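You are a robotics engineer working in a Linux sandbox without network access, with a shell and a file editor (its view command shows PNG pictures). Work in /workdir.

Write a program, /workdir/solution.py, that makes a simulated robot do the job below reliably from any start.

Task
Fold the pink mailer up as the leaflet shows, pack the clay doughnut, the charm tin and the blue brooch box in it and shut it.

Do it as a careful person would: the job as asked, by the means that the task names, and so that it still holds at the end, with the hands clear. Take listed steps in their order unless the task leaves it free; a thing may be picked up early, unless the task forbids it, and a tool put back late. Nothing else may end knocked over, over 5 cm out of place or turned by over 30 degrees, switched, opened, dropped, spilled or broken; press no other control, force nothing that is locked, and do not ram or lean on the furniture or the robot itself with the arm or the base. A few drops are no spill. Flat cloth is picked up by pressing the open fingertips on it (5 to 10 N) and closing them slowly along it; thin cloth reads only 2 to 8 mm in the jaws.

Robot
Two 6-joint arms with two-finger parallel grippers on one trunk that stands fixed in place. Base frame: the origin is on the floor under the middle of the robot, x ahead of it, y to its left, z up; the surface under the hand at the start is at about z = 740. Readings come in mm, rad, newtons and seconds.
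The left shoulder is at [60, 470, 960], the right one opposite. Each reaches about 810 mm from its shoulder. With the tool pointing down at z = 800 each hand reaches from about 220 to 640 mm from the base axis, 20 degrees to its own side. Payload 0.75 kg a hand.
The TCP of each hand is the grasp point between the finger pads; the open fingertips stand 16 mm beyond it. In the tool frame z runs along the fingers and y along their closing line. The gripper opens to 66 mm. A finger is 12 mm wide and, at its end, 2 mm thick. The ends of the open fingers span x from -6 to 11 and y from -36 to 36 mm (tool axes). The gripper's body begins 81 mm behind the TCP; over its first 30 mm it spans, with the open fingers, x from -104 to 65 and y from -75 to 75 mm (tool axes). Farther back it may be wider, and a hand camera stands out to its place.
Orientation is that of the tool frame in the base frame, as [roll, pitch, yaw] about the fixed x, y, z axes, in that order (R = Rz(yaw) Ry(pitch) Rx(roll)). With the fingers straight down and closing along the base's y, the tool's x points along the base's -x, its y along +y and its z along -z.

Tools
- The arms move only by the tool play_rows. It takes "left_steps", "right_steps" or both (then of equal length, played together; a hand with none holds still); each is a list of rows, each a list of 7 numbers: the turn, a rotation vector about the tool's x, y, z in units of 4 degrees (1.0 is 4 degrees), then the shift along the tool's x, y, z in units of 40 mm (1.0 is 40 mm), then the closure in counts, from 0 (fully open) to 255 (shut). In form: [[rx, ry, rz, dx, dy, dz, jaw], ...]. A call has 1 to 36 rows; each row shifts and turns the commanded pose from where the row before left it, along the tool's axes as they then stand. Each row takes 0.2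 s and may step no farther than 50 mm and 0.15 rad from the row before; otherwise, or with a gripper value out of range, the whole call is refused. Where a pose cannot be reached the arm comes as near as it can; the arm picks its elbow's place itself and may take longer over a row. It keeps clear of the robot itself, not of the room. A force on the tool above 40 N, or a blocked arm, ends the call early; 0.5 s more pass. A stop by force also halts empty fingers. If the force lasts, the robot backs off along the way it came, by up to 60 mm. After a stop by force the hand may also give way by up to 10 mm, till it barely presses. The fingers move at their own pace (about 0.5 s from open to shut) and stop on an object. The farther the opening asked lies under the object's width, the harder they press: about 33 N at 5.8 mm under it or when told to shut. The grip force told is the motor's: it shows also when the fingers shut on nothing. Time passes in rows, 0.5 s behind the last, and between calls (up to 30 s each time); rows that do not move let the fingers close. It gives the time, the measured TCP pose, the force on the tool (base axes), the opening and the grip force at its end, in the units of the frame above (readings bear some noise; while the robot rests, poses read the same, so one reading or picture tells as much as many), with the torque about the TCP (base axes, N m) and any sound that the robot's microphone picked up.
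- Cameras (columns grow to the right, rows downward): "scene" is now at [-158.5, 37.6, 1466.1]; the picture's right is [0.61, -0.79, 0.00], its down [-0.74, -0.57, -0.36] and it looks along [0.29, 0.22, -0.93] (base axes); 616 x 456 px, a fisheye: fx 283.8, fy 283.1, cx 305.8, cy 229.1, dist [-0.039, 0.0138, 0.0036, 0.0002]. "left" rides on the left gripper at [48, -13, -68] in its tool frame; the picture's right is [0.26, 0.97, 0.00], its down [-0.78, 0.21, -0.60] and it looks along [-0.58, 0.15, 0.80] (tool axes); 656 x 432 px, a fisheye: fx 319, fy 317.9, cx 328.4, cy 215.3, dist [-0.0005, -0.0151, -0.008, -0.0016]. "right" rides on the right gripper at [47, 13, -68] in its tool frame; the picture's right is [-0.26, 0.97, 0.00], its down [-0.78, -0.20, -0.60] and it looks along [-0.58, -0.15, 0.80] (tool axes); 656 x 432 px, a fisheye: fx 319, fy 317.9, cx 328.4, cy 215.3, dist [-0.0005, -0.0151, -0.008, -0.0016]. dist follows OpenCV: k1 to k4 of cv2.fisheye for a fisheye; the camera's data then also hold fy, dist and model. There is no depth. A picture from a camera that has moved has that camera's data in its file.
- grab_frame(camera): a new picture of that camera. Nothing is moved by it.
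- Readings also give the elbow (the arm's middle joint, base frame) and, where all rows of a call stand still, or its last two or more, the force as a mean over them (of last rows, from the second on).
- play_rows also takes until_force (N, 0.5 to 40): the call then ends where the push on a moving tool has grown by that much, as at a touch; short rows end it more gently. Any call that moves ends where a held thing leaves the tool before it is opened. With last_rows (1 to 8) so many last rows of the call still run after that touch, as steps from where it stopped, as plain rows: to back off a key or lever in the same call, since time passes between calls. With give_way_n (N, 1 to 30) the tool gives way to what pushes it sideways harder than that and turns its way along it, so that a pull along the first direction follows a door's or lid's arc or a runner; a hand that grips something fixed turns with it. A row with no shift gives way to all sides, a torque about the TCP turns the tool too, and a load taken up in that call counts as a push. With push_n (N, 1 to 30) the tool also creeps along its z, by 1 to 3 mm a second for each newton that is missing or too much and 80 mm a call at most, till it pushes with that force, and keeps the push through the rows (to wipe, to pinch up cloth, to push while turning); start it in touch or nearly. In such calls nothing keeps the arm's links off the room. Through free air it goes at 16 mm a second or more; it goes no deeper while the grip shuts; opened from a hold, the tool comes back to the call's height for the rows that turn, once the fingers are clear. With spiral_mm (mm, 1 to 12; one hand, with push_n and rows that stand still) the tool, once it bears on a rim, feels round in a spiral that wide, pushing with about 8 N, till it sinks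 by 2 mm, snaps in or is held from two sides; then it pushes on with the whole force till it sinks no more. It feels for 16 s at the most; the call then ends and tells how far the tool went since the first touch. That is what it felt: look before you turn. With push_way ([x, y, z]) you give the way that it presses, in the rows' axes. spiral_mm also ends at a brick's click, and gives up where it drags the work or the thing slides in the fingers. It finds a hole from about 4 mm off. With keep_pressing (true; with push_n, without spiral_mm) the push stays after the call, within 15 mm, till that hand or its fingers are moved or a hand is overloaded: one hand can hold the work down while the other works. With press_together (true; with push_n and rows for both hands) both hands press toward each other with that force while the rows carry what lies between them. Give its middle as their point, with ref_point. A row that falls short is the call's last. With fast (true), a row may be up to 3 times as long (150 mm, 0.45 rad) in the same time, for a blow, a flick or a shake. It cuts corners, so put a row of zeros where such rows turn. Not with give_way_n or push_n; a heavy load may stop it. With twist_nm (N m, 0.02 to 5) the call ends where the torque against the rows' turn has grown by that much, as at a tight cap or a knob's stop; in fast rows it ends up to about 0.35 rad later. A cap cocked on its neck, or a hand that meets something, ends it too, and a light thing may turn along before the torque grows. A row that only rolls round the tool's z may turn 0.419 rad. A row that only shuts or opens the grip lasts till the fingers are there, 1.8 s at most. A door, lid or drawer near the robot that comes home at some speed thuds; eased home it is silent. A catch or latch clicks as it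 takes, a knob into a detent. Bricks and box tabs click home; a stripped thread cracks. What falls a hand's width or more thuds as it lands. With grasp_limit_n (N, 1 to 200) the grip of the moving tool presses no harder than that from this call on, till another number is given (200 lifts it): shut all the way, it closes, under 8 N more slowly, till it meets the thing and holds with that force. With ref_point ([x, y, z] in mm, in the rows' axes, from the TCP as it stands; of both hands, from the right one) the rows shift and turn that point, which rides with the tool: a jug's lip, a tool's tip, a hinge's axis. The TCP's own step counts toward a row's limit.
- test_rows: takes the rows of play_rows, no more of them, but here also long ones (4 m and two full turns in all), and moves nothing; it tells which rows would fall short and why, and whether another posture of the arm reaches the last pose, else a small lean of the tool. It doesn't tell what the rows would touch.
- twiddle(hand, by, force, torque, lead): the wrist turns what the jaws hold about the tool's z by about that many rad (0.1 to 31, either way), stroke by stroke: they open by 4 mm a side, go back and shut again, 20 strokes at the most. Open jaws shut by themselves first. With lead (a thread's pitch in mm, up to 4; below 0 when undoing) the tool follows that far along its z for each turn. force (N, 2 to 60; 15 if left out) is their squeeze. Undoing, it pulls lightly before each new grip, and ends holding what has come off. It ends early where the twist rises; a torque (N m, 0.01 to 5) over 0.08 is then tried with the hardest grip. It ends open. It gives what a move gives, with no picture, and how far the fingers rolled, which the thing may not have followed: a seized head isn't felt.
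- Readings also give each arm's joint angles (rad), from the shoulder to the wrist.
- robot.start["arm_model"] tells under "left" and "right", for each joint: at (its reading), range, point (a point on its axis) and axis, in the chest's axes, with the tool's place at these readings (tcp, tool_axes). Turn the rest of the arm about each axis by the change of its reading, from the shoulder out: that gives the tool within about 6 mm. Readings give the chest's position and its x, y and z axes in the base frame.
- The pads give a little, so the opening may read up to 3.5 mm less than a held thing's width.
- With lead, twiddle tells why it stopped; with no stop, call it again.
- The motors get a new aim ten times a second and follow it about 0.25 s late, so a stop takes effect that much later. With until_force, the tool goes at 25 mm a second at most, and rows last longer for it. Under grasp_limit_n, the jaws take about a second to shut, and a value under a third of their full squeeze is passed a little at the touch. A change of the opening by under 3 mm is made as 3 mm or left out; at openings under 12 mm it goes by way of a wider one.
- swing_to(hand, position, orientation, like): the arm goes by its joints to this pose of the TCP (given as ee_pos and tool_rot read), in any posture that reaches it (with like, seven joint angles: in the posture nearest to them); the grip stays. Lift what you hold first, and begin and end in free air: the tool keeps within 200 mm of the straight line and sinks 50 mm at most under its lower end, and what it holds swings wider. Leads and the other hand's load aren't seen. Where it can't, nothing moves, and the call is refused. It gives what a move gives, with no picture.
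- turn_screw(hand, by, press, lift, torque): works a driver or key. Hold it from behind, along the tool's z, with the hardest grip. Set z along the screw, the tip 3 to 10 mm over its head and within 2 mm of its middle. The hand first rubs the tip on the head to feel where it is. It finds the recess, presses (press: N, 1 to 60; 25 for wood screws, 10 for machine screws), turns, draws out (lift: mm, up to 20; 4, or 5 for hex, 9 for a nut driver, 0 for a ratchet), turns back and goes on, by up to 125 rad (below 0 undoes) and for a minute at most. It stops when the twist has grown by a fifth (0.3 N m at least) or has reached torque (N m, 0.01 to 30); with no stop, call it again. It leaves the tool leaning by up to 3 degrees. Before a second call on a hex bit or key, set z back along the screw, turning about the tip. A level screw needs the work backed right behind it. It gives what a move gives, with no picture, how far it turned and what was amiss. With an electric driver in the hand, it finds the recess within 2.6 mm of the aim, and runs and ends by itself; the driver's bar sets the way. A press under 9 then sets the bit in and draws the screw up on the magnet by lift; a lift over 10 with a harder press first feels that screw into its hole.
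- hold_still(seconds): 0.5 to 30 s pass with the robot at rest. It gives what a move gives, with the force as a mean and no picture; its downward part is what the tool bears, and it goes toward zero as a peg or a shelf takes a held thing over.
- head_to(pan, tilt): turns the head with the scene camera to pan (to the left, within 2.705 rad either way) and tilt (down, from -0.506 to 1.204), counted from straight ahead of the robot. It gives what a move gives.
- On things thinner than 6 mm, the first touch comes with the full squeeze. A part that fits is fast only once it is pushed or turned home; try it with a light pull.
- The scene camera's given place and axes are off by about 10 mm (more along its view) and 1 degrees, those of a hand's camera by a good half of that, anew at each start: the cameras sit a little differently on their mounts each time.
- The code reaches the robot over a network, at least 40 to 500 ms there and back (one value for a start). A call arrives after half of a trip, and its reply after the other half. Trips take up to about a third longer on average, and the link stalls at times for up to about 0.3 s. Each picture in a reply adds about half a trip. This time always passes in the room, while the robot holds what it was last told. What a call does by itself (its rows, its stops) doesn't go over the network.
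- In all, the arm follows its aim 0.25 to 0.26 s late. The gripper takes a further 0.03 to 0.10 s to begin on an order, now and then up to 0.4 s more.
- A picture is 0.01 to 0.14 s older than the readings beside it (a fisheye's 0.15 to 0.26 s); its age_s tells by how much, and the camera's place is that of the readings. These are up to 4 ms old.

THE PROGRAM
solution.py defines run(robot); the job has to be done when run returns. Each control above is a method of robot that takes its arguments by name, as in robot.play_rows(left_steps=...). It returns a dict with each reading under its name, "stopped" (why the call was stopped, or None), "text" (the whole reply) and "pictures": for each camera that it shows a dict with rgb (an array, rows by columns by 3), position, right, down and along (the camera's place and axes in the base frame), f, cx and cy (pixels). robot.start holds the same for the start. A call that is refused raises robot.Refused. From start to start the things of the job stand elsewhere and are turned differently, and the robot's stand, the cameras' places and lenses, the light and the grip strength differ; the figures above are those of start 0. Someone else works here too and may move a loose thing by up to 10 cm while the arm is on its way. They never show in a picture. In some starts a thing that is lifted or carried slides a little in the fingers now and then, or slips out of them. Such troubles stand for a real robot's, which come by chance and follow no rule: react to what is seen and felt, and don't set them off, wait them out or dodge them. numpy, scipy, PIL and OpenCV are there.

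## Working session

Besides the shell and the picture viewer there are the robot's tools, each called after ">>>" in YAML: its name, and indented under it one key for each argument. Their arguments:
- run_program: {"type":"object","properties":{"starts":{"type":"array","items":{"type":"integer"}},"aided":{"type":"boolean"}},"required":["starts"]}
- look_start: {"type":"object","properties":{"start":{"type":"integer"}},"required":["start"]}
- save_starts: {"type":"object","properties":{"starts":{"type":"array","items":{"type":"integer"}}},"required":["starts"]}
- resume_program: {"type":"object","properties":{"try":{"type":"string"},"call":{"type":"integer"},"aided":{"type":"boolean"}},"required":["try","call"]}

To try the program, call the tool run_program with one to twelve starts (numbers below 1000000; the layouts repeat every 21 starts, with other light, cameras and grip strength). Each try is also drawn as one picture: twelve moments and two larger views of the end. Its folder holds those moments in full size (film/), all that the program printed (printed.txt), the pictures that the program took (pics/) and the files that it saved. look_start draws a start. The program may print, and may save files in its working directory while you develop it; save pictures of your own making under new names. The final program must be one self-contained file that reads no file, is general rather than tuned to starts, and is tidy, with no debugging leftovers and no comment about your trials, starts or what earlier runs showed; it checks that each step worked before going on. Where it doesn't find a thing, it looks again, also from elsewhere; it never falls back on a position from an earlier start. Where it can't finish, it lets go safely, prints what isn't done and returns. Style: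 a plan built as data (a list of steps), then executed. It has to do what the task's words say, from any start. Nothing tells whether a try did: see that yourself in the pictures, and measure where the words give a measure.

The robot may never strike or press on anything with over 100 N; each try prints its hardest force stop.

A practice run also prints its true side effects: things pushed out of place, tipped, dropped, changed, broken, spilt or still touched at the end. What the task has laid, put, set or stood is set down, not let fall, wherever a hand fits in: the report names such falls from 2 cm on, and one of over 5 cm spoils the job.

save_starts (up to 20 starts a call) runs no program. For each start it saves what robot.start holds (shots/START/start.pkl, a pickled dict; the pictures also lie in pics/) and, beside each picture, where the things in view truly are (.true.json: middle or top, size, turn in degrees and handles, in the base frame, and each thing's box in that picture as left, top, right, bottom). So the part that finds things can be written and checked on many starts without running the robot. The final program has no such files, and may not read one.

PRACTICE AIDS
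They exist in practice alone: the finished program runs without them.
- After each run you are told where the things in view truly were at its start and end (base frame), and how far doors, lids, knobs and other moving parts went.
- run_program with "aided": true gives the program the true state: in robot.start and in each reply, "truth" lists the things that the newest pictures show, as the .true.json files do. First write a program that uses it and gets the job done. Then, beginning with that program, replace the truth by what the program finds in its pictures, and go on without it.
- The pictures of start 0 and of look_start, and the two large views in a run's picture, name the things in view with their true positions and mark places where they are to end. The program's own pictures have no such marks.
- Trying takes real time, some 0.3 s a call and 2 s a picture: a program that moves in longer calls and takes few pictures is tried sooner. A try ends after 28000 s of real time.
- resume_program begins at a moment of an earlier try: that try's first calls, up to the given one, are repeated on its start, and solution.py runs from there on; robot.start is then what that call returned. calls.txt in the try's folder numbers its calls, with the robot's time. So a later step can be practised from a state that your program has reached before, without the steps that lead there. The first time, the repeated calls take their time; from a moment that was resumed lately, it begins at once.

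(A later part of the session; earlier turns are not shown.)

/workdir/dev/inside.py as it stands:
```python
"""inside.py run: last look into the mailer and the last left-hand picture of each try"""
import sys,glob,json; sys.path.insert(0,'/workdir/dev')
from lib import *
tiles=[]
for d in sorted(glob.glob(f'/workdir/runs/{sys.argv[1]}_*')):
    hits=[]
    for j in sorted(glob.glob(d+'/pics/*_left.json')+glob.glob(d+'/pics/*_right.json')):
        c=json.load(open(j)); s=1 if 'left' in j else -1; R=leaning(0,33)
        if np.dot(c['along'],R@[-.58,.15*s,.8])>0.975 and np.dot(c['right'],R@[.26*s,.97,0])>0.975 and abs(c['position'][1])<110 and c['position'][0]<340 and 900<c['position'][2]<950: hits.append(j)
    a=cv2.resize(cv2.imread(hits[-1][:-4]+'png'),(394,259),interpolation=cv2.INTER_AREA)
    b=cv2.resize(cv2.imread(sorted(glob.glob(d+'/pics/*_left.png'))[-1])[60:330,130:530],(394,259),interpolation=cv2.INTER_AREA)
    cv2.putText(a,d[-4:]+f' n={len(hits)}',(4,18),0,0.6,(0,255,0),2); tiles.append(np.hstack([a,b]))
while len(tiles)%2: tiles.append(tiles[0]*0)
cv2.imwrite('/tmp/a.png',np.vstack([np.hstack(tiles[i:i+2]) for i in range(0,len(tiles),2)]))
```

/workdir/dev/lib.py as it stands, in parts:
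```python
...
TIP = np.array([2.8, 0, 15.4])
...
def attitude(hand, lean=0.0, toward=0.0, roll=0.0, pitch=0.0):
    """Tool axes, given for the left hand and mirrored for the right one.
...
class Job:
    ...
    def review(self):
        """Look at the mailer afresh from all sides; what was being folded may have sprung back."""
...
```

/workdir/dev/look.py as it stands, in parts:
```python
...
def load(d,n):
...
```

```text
truly, at the start (base frame, mm): pink mailer middle [255.0, 162.0, 741.0], turned -64.0 degrees; clay doughnut middle [548.0, -24.0, 749.0], turned -55.0 degrees; pink mailer inside top [259.0, 163.0, 743.0], turned -64.0 degrees; charm tin middle [440.0, -124.0, 750.0], turned -18.0 degrees; blue brooch box middle [478.0, 368.0, 750.0], turned 169.0 degrees; pink mailer right inner wall middle [330.0, 5.0, 741.0], turned to 0.0 degrees (shut 90.0, open 0.0); pink mailer right wall top middle [318.0, 31.0, 741.0], turned to 0.0 degrees (shut 90.0, open 0.0); pink mailer right front ear middle [229.0, 28.0, 741.0], turned to -0.0 degrees (shut 90.0, open 0.0); pink mailer right outer wall middle [305.0, 58.0, 741.0], turned to -0.0 degrees (shut 90.0, open 0.0); pink mailer back wall middle [330.0, 198.0, 741.0], turned to -0.0 degrees (shut 90.0, open 0.0); pink mailer lid middle [404.0, 233.0, 741.0], turned to -0.0 degrees (shut 90.0, open 0.0); pink mailer left back ear middle [282.0, 296.0, 741.0], turned to 0.0 degrees (shut 90.0, open 0.0); pink mailer left lid wing middle [363.0, 320.0, 741.0], turned to 0.0 degrees (shut 90.0, open 0.0); pink mailer right back ear middle [376.0, 98.0, 741.0], turned to 0.0 degrees (shut 90.0, open 0.0); pink mailer tuck flap middle [474.0, 266.0, 741.0], turned to -0.0 degrees (shut 90.0, open 0.0); pink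 mailer left outer wall middle [206.0, 265.0, 741.0], turned to -0.0 degrees (shut 90.0, open 0.0)
truly, at the end (base frame, mm): pink mailer right wall top middle [368.0, -28.0, 794.0], turned to 92.5 degrees (shut 90.0, open 0.0); pink mailer left wall top middle [365.0, 143.0, 794.0], turned to 92.5 degrees (shut 90.0, open 0.0); pink mailer right outer wall middle [368.0, -31.0, 768.0], turned to 89.5 degrees (shut 90.0, open 0.0); pink mailer right inner wall middle [368.0, -24.0, 768.0], turned to 86.7 degrees (shut 90.0, open 0.0); pink mailer left outer wall middle [365.0, 146.0, 768.0], turned to 89.5 degrees (shut 90.0, open 0.0); pink mailer left inner wall middle [365.0, 139.0, 768.0], turned to 86.7 degrees (shut 90.0, open 0.0); pink mailer left lid wing middle [365.0, 133.0, 773.0], turned to 94.1 degrees (shut 90.0, open 0.0); pink mailer lid middle [367.0, 58.0, 792.0], turned to 91.2 degrees (shut 90.0, open 0.0); pink mailer front wall middle [309.0, 57.0, 768.0], turned to 89.3 degrees (shut 90.0, open 0.0); pink mailer tuck flap middle [312.0, 57.0, 767.0], turned to 88.3 degrees (shut 90.0, open 0.0); pink mailer back wall middle [422.0, 58.0, 768.0], turned to 91.2 degrees (shut 90.0, open 0.0); mailer leaflet middle [719.0, 281.0, 873.0], turned -88.0 degrees
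truly, parts that move: pink mailer right inner wall turns from 90 (shut) to 0 (open) degrees: 0 at the start, 0 to 107.7 on the way, 86.7 at the end; pink mailer right wall top turns from 90 (shut) to 0 (open) degrees: 0 at the start, -0.1 to 98.8 on the way, 92.5 at the end; pink mailer right front ear turns from 90 (shut) to 0 (open) degrees: -0 at the start, -0.9 to 155.6 on the way, 89.5 at the end; pink mailer right outer wall turns from 90 (shut) to 0 (open) degrees: -0 at the start, -0 to 90.5 on the way, 89.5 at the end; pink mailer back wall turns from 90 (shut) to 0 (open) degrees: -0 at the start, -0 to 138.3 on the way, 91.2 at the end; pink mailer lid turns from 90 (shut) to 0 (open) degrees: -0 at the start, -2.2 to 91.3 on the way, 91.2 at the end; pink mailer left back ear turns from 90 (shut) to 0 (open) degrees: 0 at the start, -5.3 to 138.4 on the way, 89.5 at the end; pink mailer left lid wing turns from 90 (shut) to 0 (open) degrees: 0 at the start, -0.1 to 160.3 on the way, 94.1 at the end
The mailer is folded, packed and shut.

start 1030: the program ran to its end; ended at 1146 s after 552 calls; force stops 0; side effects: none; picture: runs/059_start1030/film.png
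truly, at the start (base frame, mm): pink mailer middle [271.0, 151.0, 741.0], turned -58.0 degrees; clay doughnut middle [618.0, -193.0, 749.0], turned 81.0 degrees; pink mailer inside top [274.0, 153.0, 743.0], turned -58.0 degrees; charm tin middle [485.0, -110.0, 750.0], turned 3.0 degrees; blue brooch box middle [559.0, 355.0, 750.0], turned -97.0 degrees; pink mailer right inner wall middle [363.0, 3.0, 741.0], turned to 0.0 degrees (shut 90.0, open 0.0); pink mailer right wall top middle [347.0, 28.0, 741.0], turned to 0.0 degrees (shut 90.0, open 0.0); pink mailer right outer wall middle [332.0, 53.0, 741.0], turned to -0.0 degrees (shut 90.0, open 0.0); pink mailer right front ear middle [259.0, 15.0, 741.0], turned to -0.0 degrees (shut 90.0, open 0.0); pink mailer right back ear middle [398.0, 101.0, 741.0], turned to 0.0 degrees (shut 90.0, open 0.0); pink mailer left lid wing middle [361.0, 320.0, 741.0], turned to 0.0 degrees (shut 90.0, open 0.0); pink mailer tuck flap middle [477.0, 278.0, 741.0], turned to -0.0 degrees (shut 90.0, open 0.0); pink mailer lid middle [411.0, 238.0, 741.0], turned to -0.0 degrees (shut 90.0, open 0.0); pink mailer front wall middle [201.0, 107.0, 741.0], turned to 0.0 degrees (shut 90.0, open 0.0); pink mailer left back ear middle [283.0, 287.0, 741.0], turned to 0.0 degrees (shut 90.0, open 0.0); pink mailer right lid wing middle [462.0, 156.0, 741.0], turned to 0.0 degrees (shut 90.0, open 0.0)
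truly, at the end (base frame, mm): pink mailer right wall top middle [375.0, -30.0, 794.0], turned to 92.0 degrees (shut 90.0, open 0.0); pink mailer left wall top middle [372.0, 140.0, 794.0], turned to 92.6 degrees (shut 90.0, open 0.0); pink mailer right outer wall middle [375.0, -33.0, 768.0], turned to 89.5 degrees (shut 90.0, open 0.0); pink mailer right inner wall middle [375.0, -26.0, 768.0], turned to 87.2 degrees (shut 90.0, open 0.0); pink mailer left outer wall middle [372.0, 144.0, 768.0], turned to 89.5 degrees (shut 90.0, open 0.0); pink mailer left inner wall middle [372.0, 137.0, 768.0], turned to 86.6 degrees (shut 90.0, open 0.0); pink mailer left lid wing middle [373.0, 131.0, 773.0], turned to 94.0 degrees (shut 90.0, open 0.0); pink mailer lid middle [374.0, 55.0, 792.0], turned to 91.5 degrees (shut 90.0, open 0.0); pink mailer front wall middle [317.0, 54.0, 768.0], turned to 89.4 degrees (shut 90.0, open 0.0); pink mailer back wall middle [430.0, 56.0, 768.0], turned to 90.9 degrees (shut 90.0, open 0.0); mailer leaflet middle [755.0, 147.0, 873.0], turned -80.0 degrees
truly, parts that move: pink mailer right inner wall turns from 90 (shut) to 0 (open) degrees: 0 at the start, 0 to 108.9 on the way, 87.2 at the end; pink mailer right wall top turns from 90 (shut) to 0 (open) degrees: 0 at the start, -0.2 to 99 on the way, 92 at the end; pink mailer right outer wall turns from 90 (shut) to 0 (open) degrees: -0 at the start, -0 to 90.5 on the way, 89.5 at the end; pink mailer right front ear turns from 90 (shut) to 0 (open) degrees: -0 at the start, -0.9 to 154.9 on the way, 89.5 at the end; pink mailer right back ear turns from 90 (shut) to 0 (open) degrees: 0 at the start, -0.9 to 163 on the way, 89.5 at the end; pink mailer left lid wing turns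 from 90 (shut) to 0 (open) degrees: 0 at the start, 0 to 159.9 on the way, 94 at the end; pink mailer tuck flap turns from 90 (shut) to 0 (open) degrees: -0 at the start, -0.7 to 117.1 on the way, 88 at the end; pink mailer lid turns from 90 (shut) to 0 (open) degrees: -0 at the start, -3.1 to 91.5 on the way, 91.5 at the end
The mailer is folded, packed and shut.

start 1031: the program ran to its end; ended at 1173 s after 584 calls; force stops 1, the hardest at 40 N; side effects: none; picture: runs/059_start1031/film.png
truly, at the start (base frame, mm): pink mailer middle [320.0, 82.0, 741.0], turned -74.0 degrees; clay doughnut middle [543.0, -78.0, 749.0], turned -144.0 degrees; pink mailer inside top [324.0, 83.0, 743.0], turned -74.0 degrees; charm tin middle [456.0, -53.0, 750.0], turned -109.0 degrees; blue brooch box middle [542.0, 415.0, 750.0], turned 47.0 degrees; pink mailer right inner wall middle [367.0, -86.0, 741.0], turned to 0.0 degrees (shut 90.0, open 0.0); pink mailer right wall top middle [359.0, -58.0, 741.0], turned to 0.0 degrees (shut 90.0, open 0.0); pink mailer left lid wing middle [454.0, 219.0, 741.0], turned to 0.0 degrees (shut 90.0, open 0.0); pink mailer right outer wall middle [351.0, -29.0, 741.0], turned to -0.0 degrees (shut 90.0, open 0.0); pink mailer right front ear middle [271.0, -46.0, 741.0], turned to -0.0 degrees (shut 90.0, open 0.0); pink mailer left back ear middle [369.0, 209.0, 741.0], turned to 0.0 degrees (shut 90.0, open 0.0); pink mailer right back ear middle [429.0, -2.0, 741.0], turned to 0.0 degrees (shut 90.0, open 0.0); pink mailer left inner wall middle [273.0, 249.0, 741.0], turned to 0.0 degrees (shut 90.0, open 0.0); pink mailer left wall top middle [281.0, 221.0, 741.0], turned to 0.0 degrees (shut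 90.0, open 0.0); pink mailer left outer wall middle [289.0, 192.0, 741.0], turned to -0.0 degrees (shut 90.0, open 0.0); pink mailer front wall middle [241.0, 59.0, 741.0], turned to 0.0 degrees (shut 90.0, open 0.0)
truly, at the end (base frame, mm): pink mailer right wall top middle [368.0, -34.0, 794.0], turned to 92.3 degrees (shut 90.0, open 0.0); pink mailer right outer wall middle [368.0, -38.0, 768.0], turned to 89.5 degrees (shut 90.0, open 0.0); pink mailer left wall top middle [364.0, 136.0, 795.0], turned to 86.4 degrees (shut 90.0, open 0.0); pink mailer right inner wall middle [368.0, -30.0, 768.0], turned to 86.9 degrees (shut 90.0, open 0.0); pink mailer left outer wall middle [364.0, 139.0, 768.0], turned to 89.5 degrees (shut 90.0, open 0.0); pink mailer left inner wall middle [364.0, 132.0, 769.0], turned to 92.8 degrees (shut 90.0, open 0.0); pink mailer left lid wing middle [364.0, 126.0, 773.0], turned to 94.4 degrees (shut 90.0, open 0.0); pink mailer lid middle [367.0, 51.0, 792.0], turned to 91.5 degrees (shut 90.0, open 0.0); pink mailer front wall middle [309.0, 50.0, 768.0], turned to 89.3 degrees (shut 90.0, open 0.0); pink mailer tuck flap middle [312.0, 50.0, 767.0], turned to 88.0 degrees (shut 90.0, open 0.0); mailer leaflet middle [733.0, 189.0, 873.0], turned -78.0 degrees
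truly, parts that move: pink mailer right inner wall turns from 90 (shut) to 0 (open) degrees: 0 at the start, 0 to 107.6 on the way, 86.9 at the end; pink mailer right wall top turns from 90 (shut) to 0 (open) degrees: 0 at the start, -0.1 to 98.6 on the way, 92.3 at the end; pink mailer left lid wing turns from 90 (shut) to 0 (open) degrees: 0 at the start, -0.6 to 160.3 on the way, 94.4 at the end; pink mailer right outer wall turns from 90 (shut) to 0 (open) degrees: -0 at the start, -0 to 90.5 on the way, 89.5 at the end; pink mailer right front ear turns from 90 (shut) to 0 (open) degrees: -0 at the start, -0.9 to 154.8 on the way, 89.5 at the end; pink mailer left back ear turns from 90 (shut) to 0 (open) degrees: 0 at the start, -3.2 to 136.6 on the way, 89.5 at the end; pink mailer right back ear turns from 90 (shut) to 0 (open) degrees: 0 at the start, -1.1 to 163.5 on the way, 89.6 at the end; pink mailer left inner wall turns from 90 (shut) to 0 (open) degrees: 0 at the start, 0 to 105.3 on the way, 92.8 at the end
The mailer is folded, packed and shut.
```

```bash
cd /workdir && python3 dev/inside.py 059 && grep -v -E " s (play_rows|grab_frame|hold_still|swing_to|head_to)$" runs/059_start1031/calls.txt | head; cat runs/059_start1031/printed.txt; cmp solution.py runs/059_start1031/solution.py && echo same
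```

```text
The mailer is folded, packed and shut.
same
```

View /tmp/a.png

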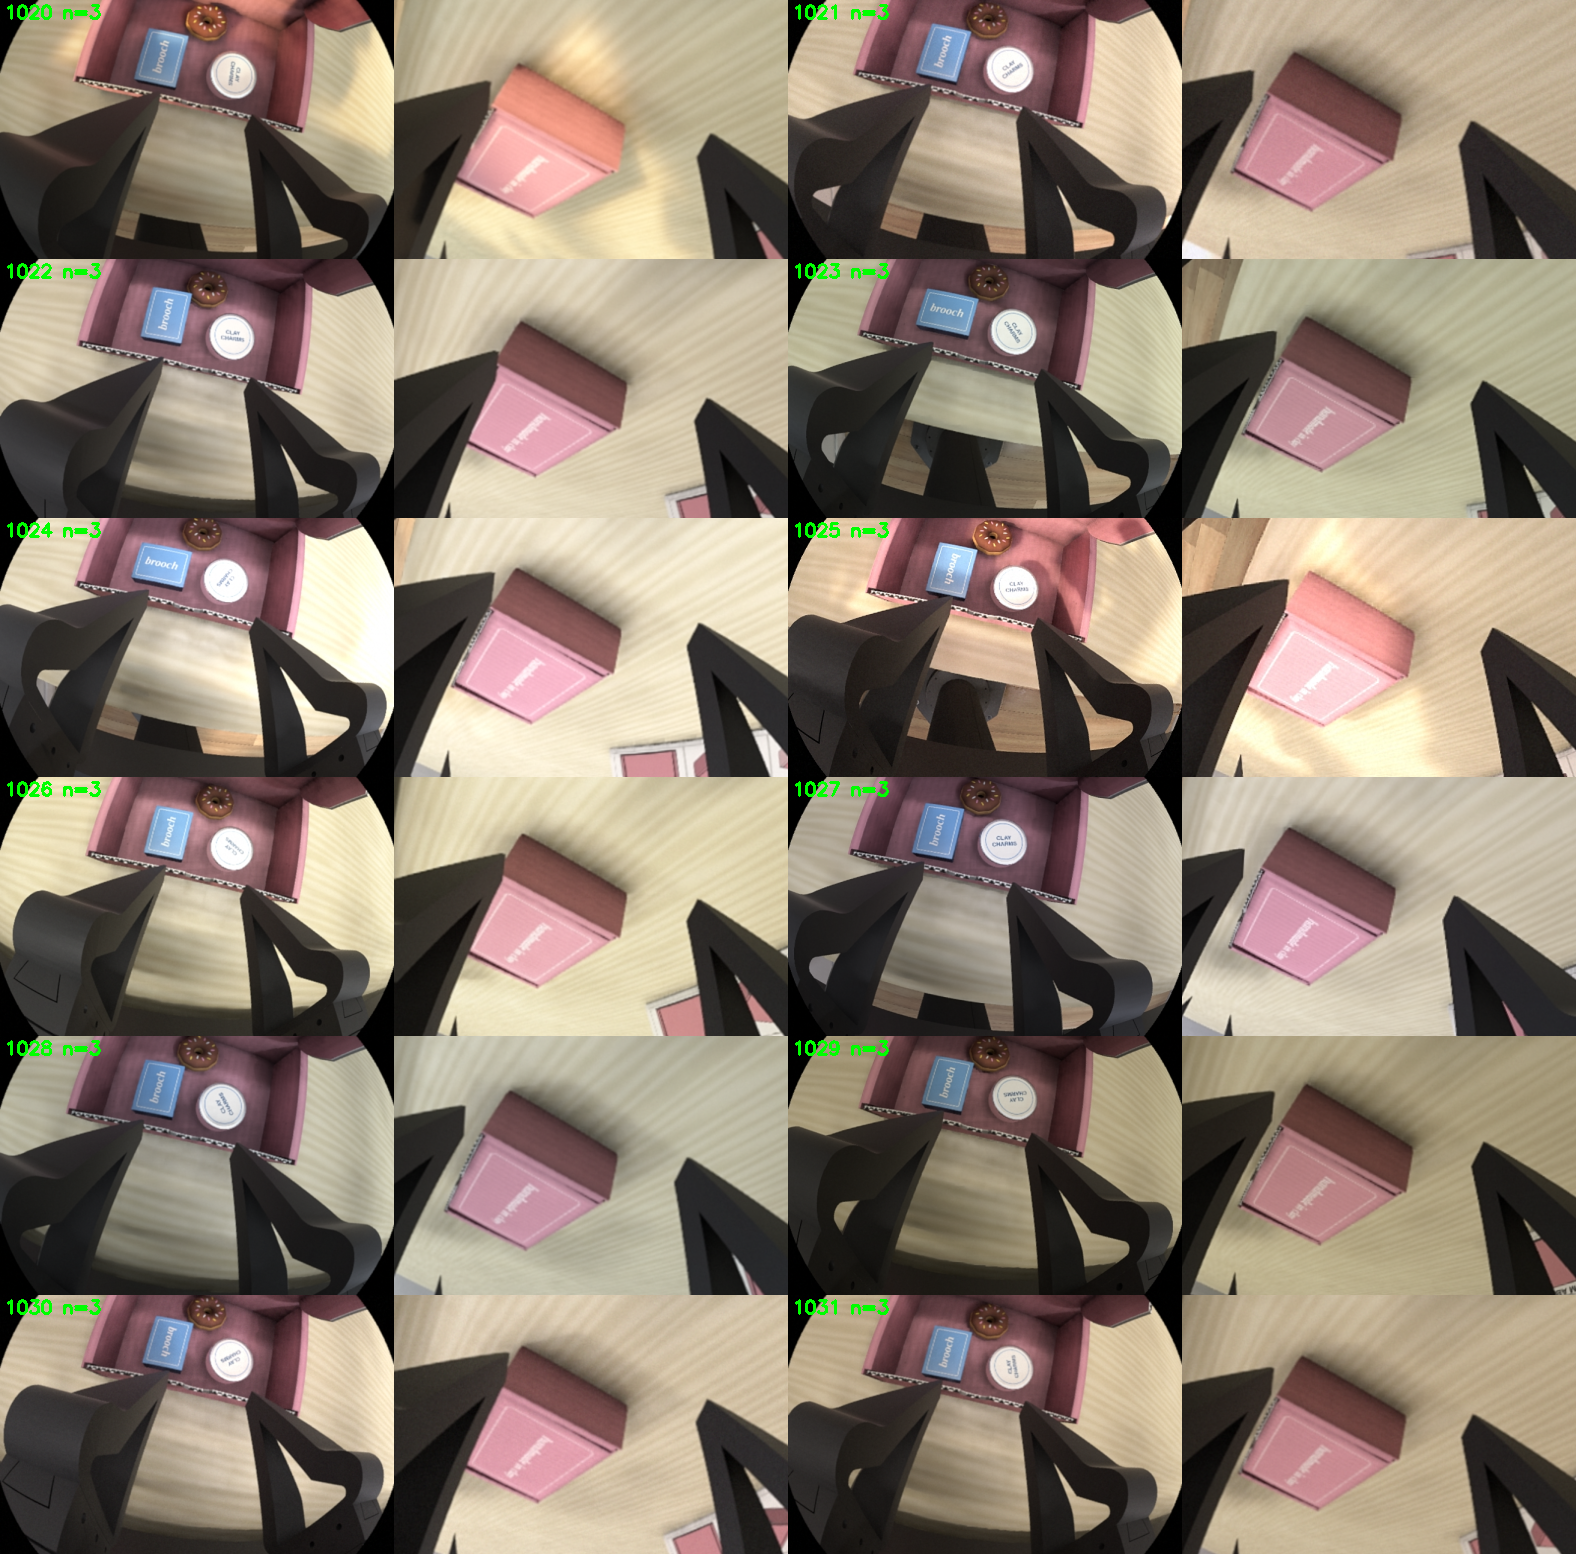

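```bash
cd /workdir && cat > dev/retries.py <<'E'
"""retries.py run...: where review() took its pictures (i.e. a step was retried)"""
import sys,glob,json,os; sys.path.insert(0,'/workdir/dev')
from lib import *
for run in sys.argv[1:]:
  for d in sorted(glob.glob(f'/workdir/runs/{run}_*')):
    J=sorted(glob.glob(d+'/pics/*.json')); names=[os.path.basename(j)[:-5] for j in J]; out=[]
    R=attitude('left',15,-90,-70); want=np.array([330,0,930])+R@(np.array([48,-13,-68])-TIP)
    for i,j in enumerate(J):
        if [n[4:] for n in names[i-1:i+3]]==['scene','left','right','scene']:
            c=json.load(open(j)); p=np.array(c['position'])
            if abs(p[0]-want[0])<25 and abs(p[2]-want[2])<25: out.append(' '.join(names[i-5:i+5]))
    if out: print(d[-4:],*out,sep='\n    ')
E
python3 dev/retries.py 058 059
```

```text
1009
    511_left 512_right 515_right 517_right 523_scene 525_left 526_right 527_scene 530_right 532_right
1010
    041_scene 042_scene 044_right 047_right 055_scene 057_left 058_right 059_scene 062_scene 063_scene
1013
    041_scene 042_scene 044_right 047_right 055_scene 057_left 058_right 059_scene 062_scene 063_scene
1017
    040_scene 041_scene 043_right 046_right 053_scene 055_left 056_right 057_scene 060_scene 061_scene
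1019
    538_scene 546_right 549_right 551_right 557_scene 559_left 560_right 561_scene 564_left 568_scene
1028
    565_right 569_left 571_left 573_left 579_scene 581_left 582_right 583_scene 586_left 588_left
1031
    354_left 355_right 356_scene 359_left 372_scene 374_left 375_right 376_scene 378_right 383_left
    376_scene 378_right 383_left 384_right 385_scene 387_left 388_right 389_scene 391_left 404_left
```

```bash
cd /workdir && python3 - <<'E'
import cv2,numpy as np
rows=[('058_start1009',['515_right','517_right','530_right']),('058_start1010',['044_right','047_right','055_scene']),
('058_start1013',['044_right','047_right','055_scene']),('058_start1017',['043_right','046_right','053_scene']),
('058_start1019',['549_right','551_right','557_scene']),('059_start1028',['571_left','573_left','586_left']),
('059_start1031',['354_left','359_left','374_left']),('059_start1031',['383_left','384_right','387_left'])]
T=[]
for d,ns in rows:
    t=[]
    for n in ns:
        im=cv2.imread(f'runs/{d}/pics/{n}.png')
        if 'scene' in n: im=im[130:330,150:470]
        im=cv2.resize(im,(262,173),interpolation=cv2.INTER_AREA); cv2.putText(im,d[-4:]+' '+n,(3,14),0,0.45,(0,200,0),1); t.append(im)
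    T.append(np.hstack(t))
cv2.imwrite('/tmp/a.png',np.vstack([np.hstack(T[i:i+2]) for i in range(0,8,2)]))
E
for s in 1010 1013 1017; do echo $s $(sed -n 34,52p runs/058_start$s/calls.txt | awk '{print $1":"$4}'); done; cat runs/059_start1031/pics/359_left.json | tr -d ' \n' | cut -c1-400
```

```text
1010 34:grab_frame 35:play_rows 36:grab_frame 37:play_rows 38:grab_frame 39:play_rows 40:play_rows 41:play_rows 42:play_rows 43:play_rows 44:swing_to 45:grab_frame 46:play_rows 47:grab_frame 48:grab_frame 49:grab_frame 50:swing_to 51:swing_to 52:grab_frame
1013 34:grab_frame 35:play_rows 36:grab_frame 37:play_rows 38:grab_frame 39:play_rows 40:play_rows 41:play_rows 42:play_rows 43:play_rows 44:swing_to 45:grab_frame 46:play_rows 47:grab_frame 48:grab_frame 49:grab_frame 50:swing_to 51:swing_to 52:grab_frame
1017 34:grab_frame 35:play_rows 36:grab_frame 37:play_rows 38:grab_frame 39:play_rows 40:play_rows 41:play_rows 42:play_rows 43:swing_to 44:grab_frame 45:play_rows 46:grab_frame 47:grab_frame 48:grab_frame 49:swing_to 50:swing_to 51:grab_frame 52:grab_frame
{"position":[333.0,276.3,863.4],"right":[-0.2459,0.6108,-0.7527],"down":[0.7529,0.6095,0.2485],"along":[0.6105,-0.5056,-0.6098],"f":319.0,"cx":328.4,"cy":215.3,"fy":317.9,"dist":[-0.0005,-0.0151,-0.008,-0.0016],"model":"fisheye","age_s":0.181}
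```

View /tmp/a.png

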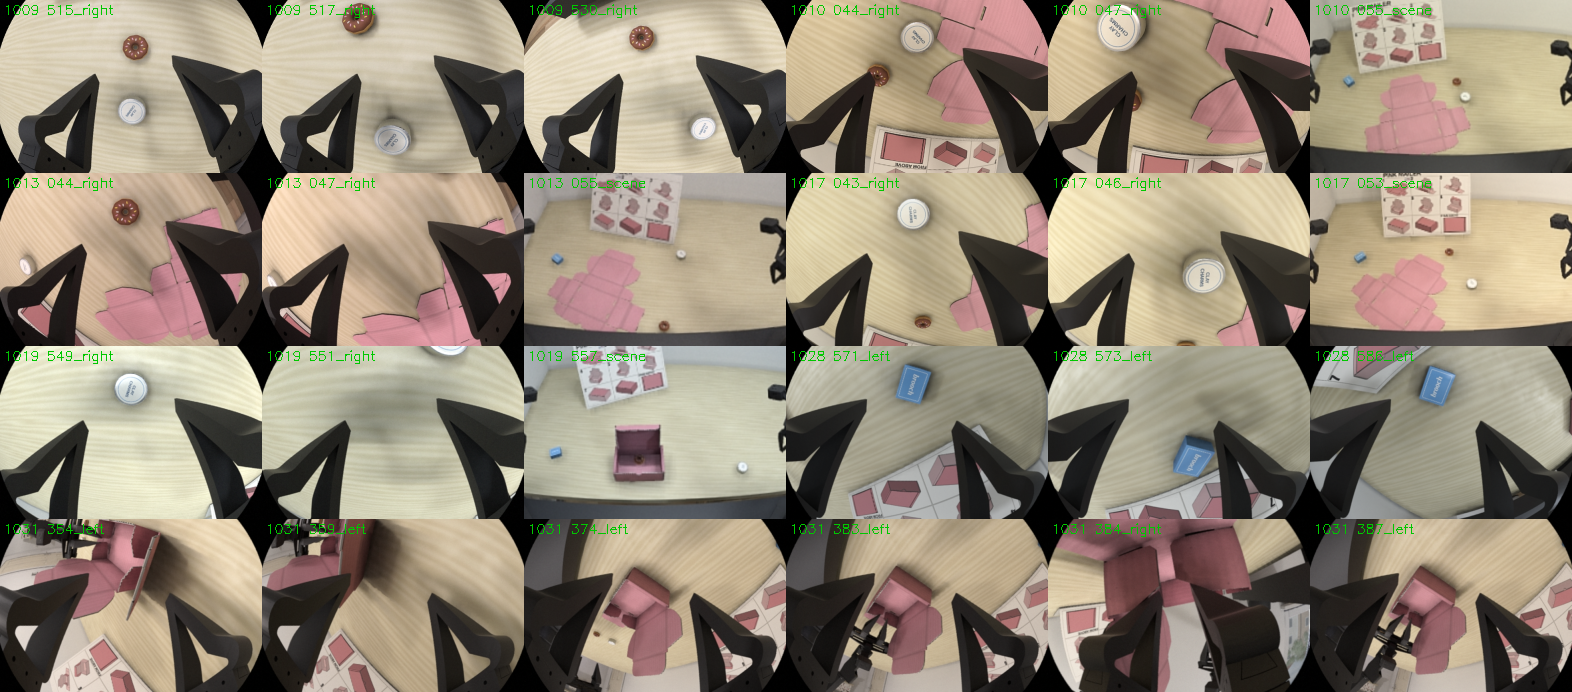

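```bash
cd /workdir && cmp solution.py runs/058_start1008/solution.py && cmp solution.py runs/059_start1031/solution.py && echo "identical to the tested file" && grep -n -i -E "^(import|from) |truth|pickle|open\(|imwrite|FAULT\b" solution.py
```

```text
identical to the tested file
5:import re
7:import cv2
8:import numpy as np
9:from scipy import ndimage
10:from scipy.optimize import least_squares
11:from scipy.spatial.distance import cdist
12:from scipy.spatial.transform import Rotation
1333:    return max((grip for grip in grips if possible(*grip[:2])), key=rating, default=None)
1443:                seen.setdefault(thing, spot)
```

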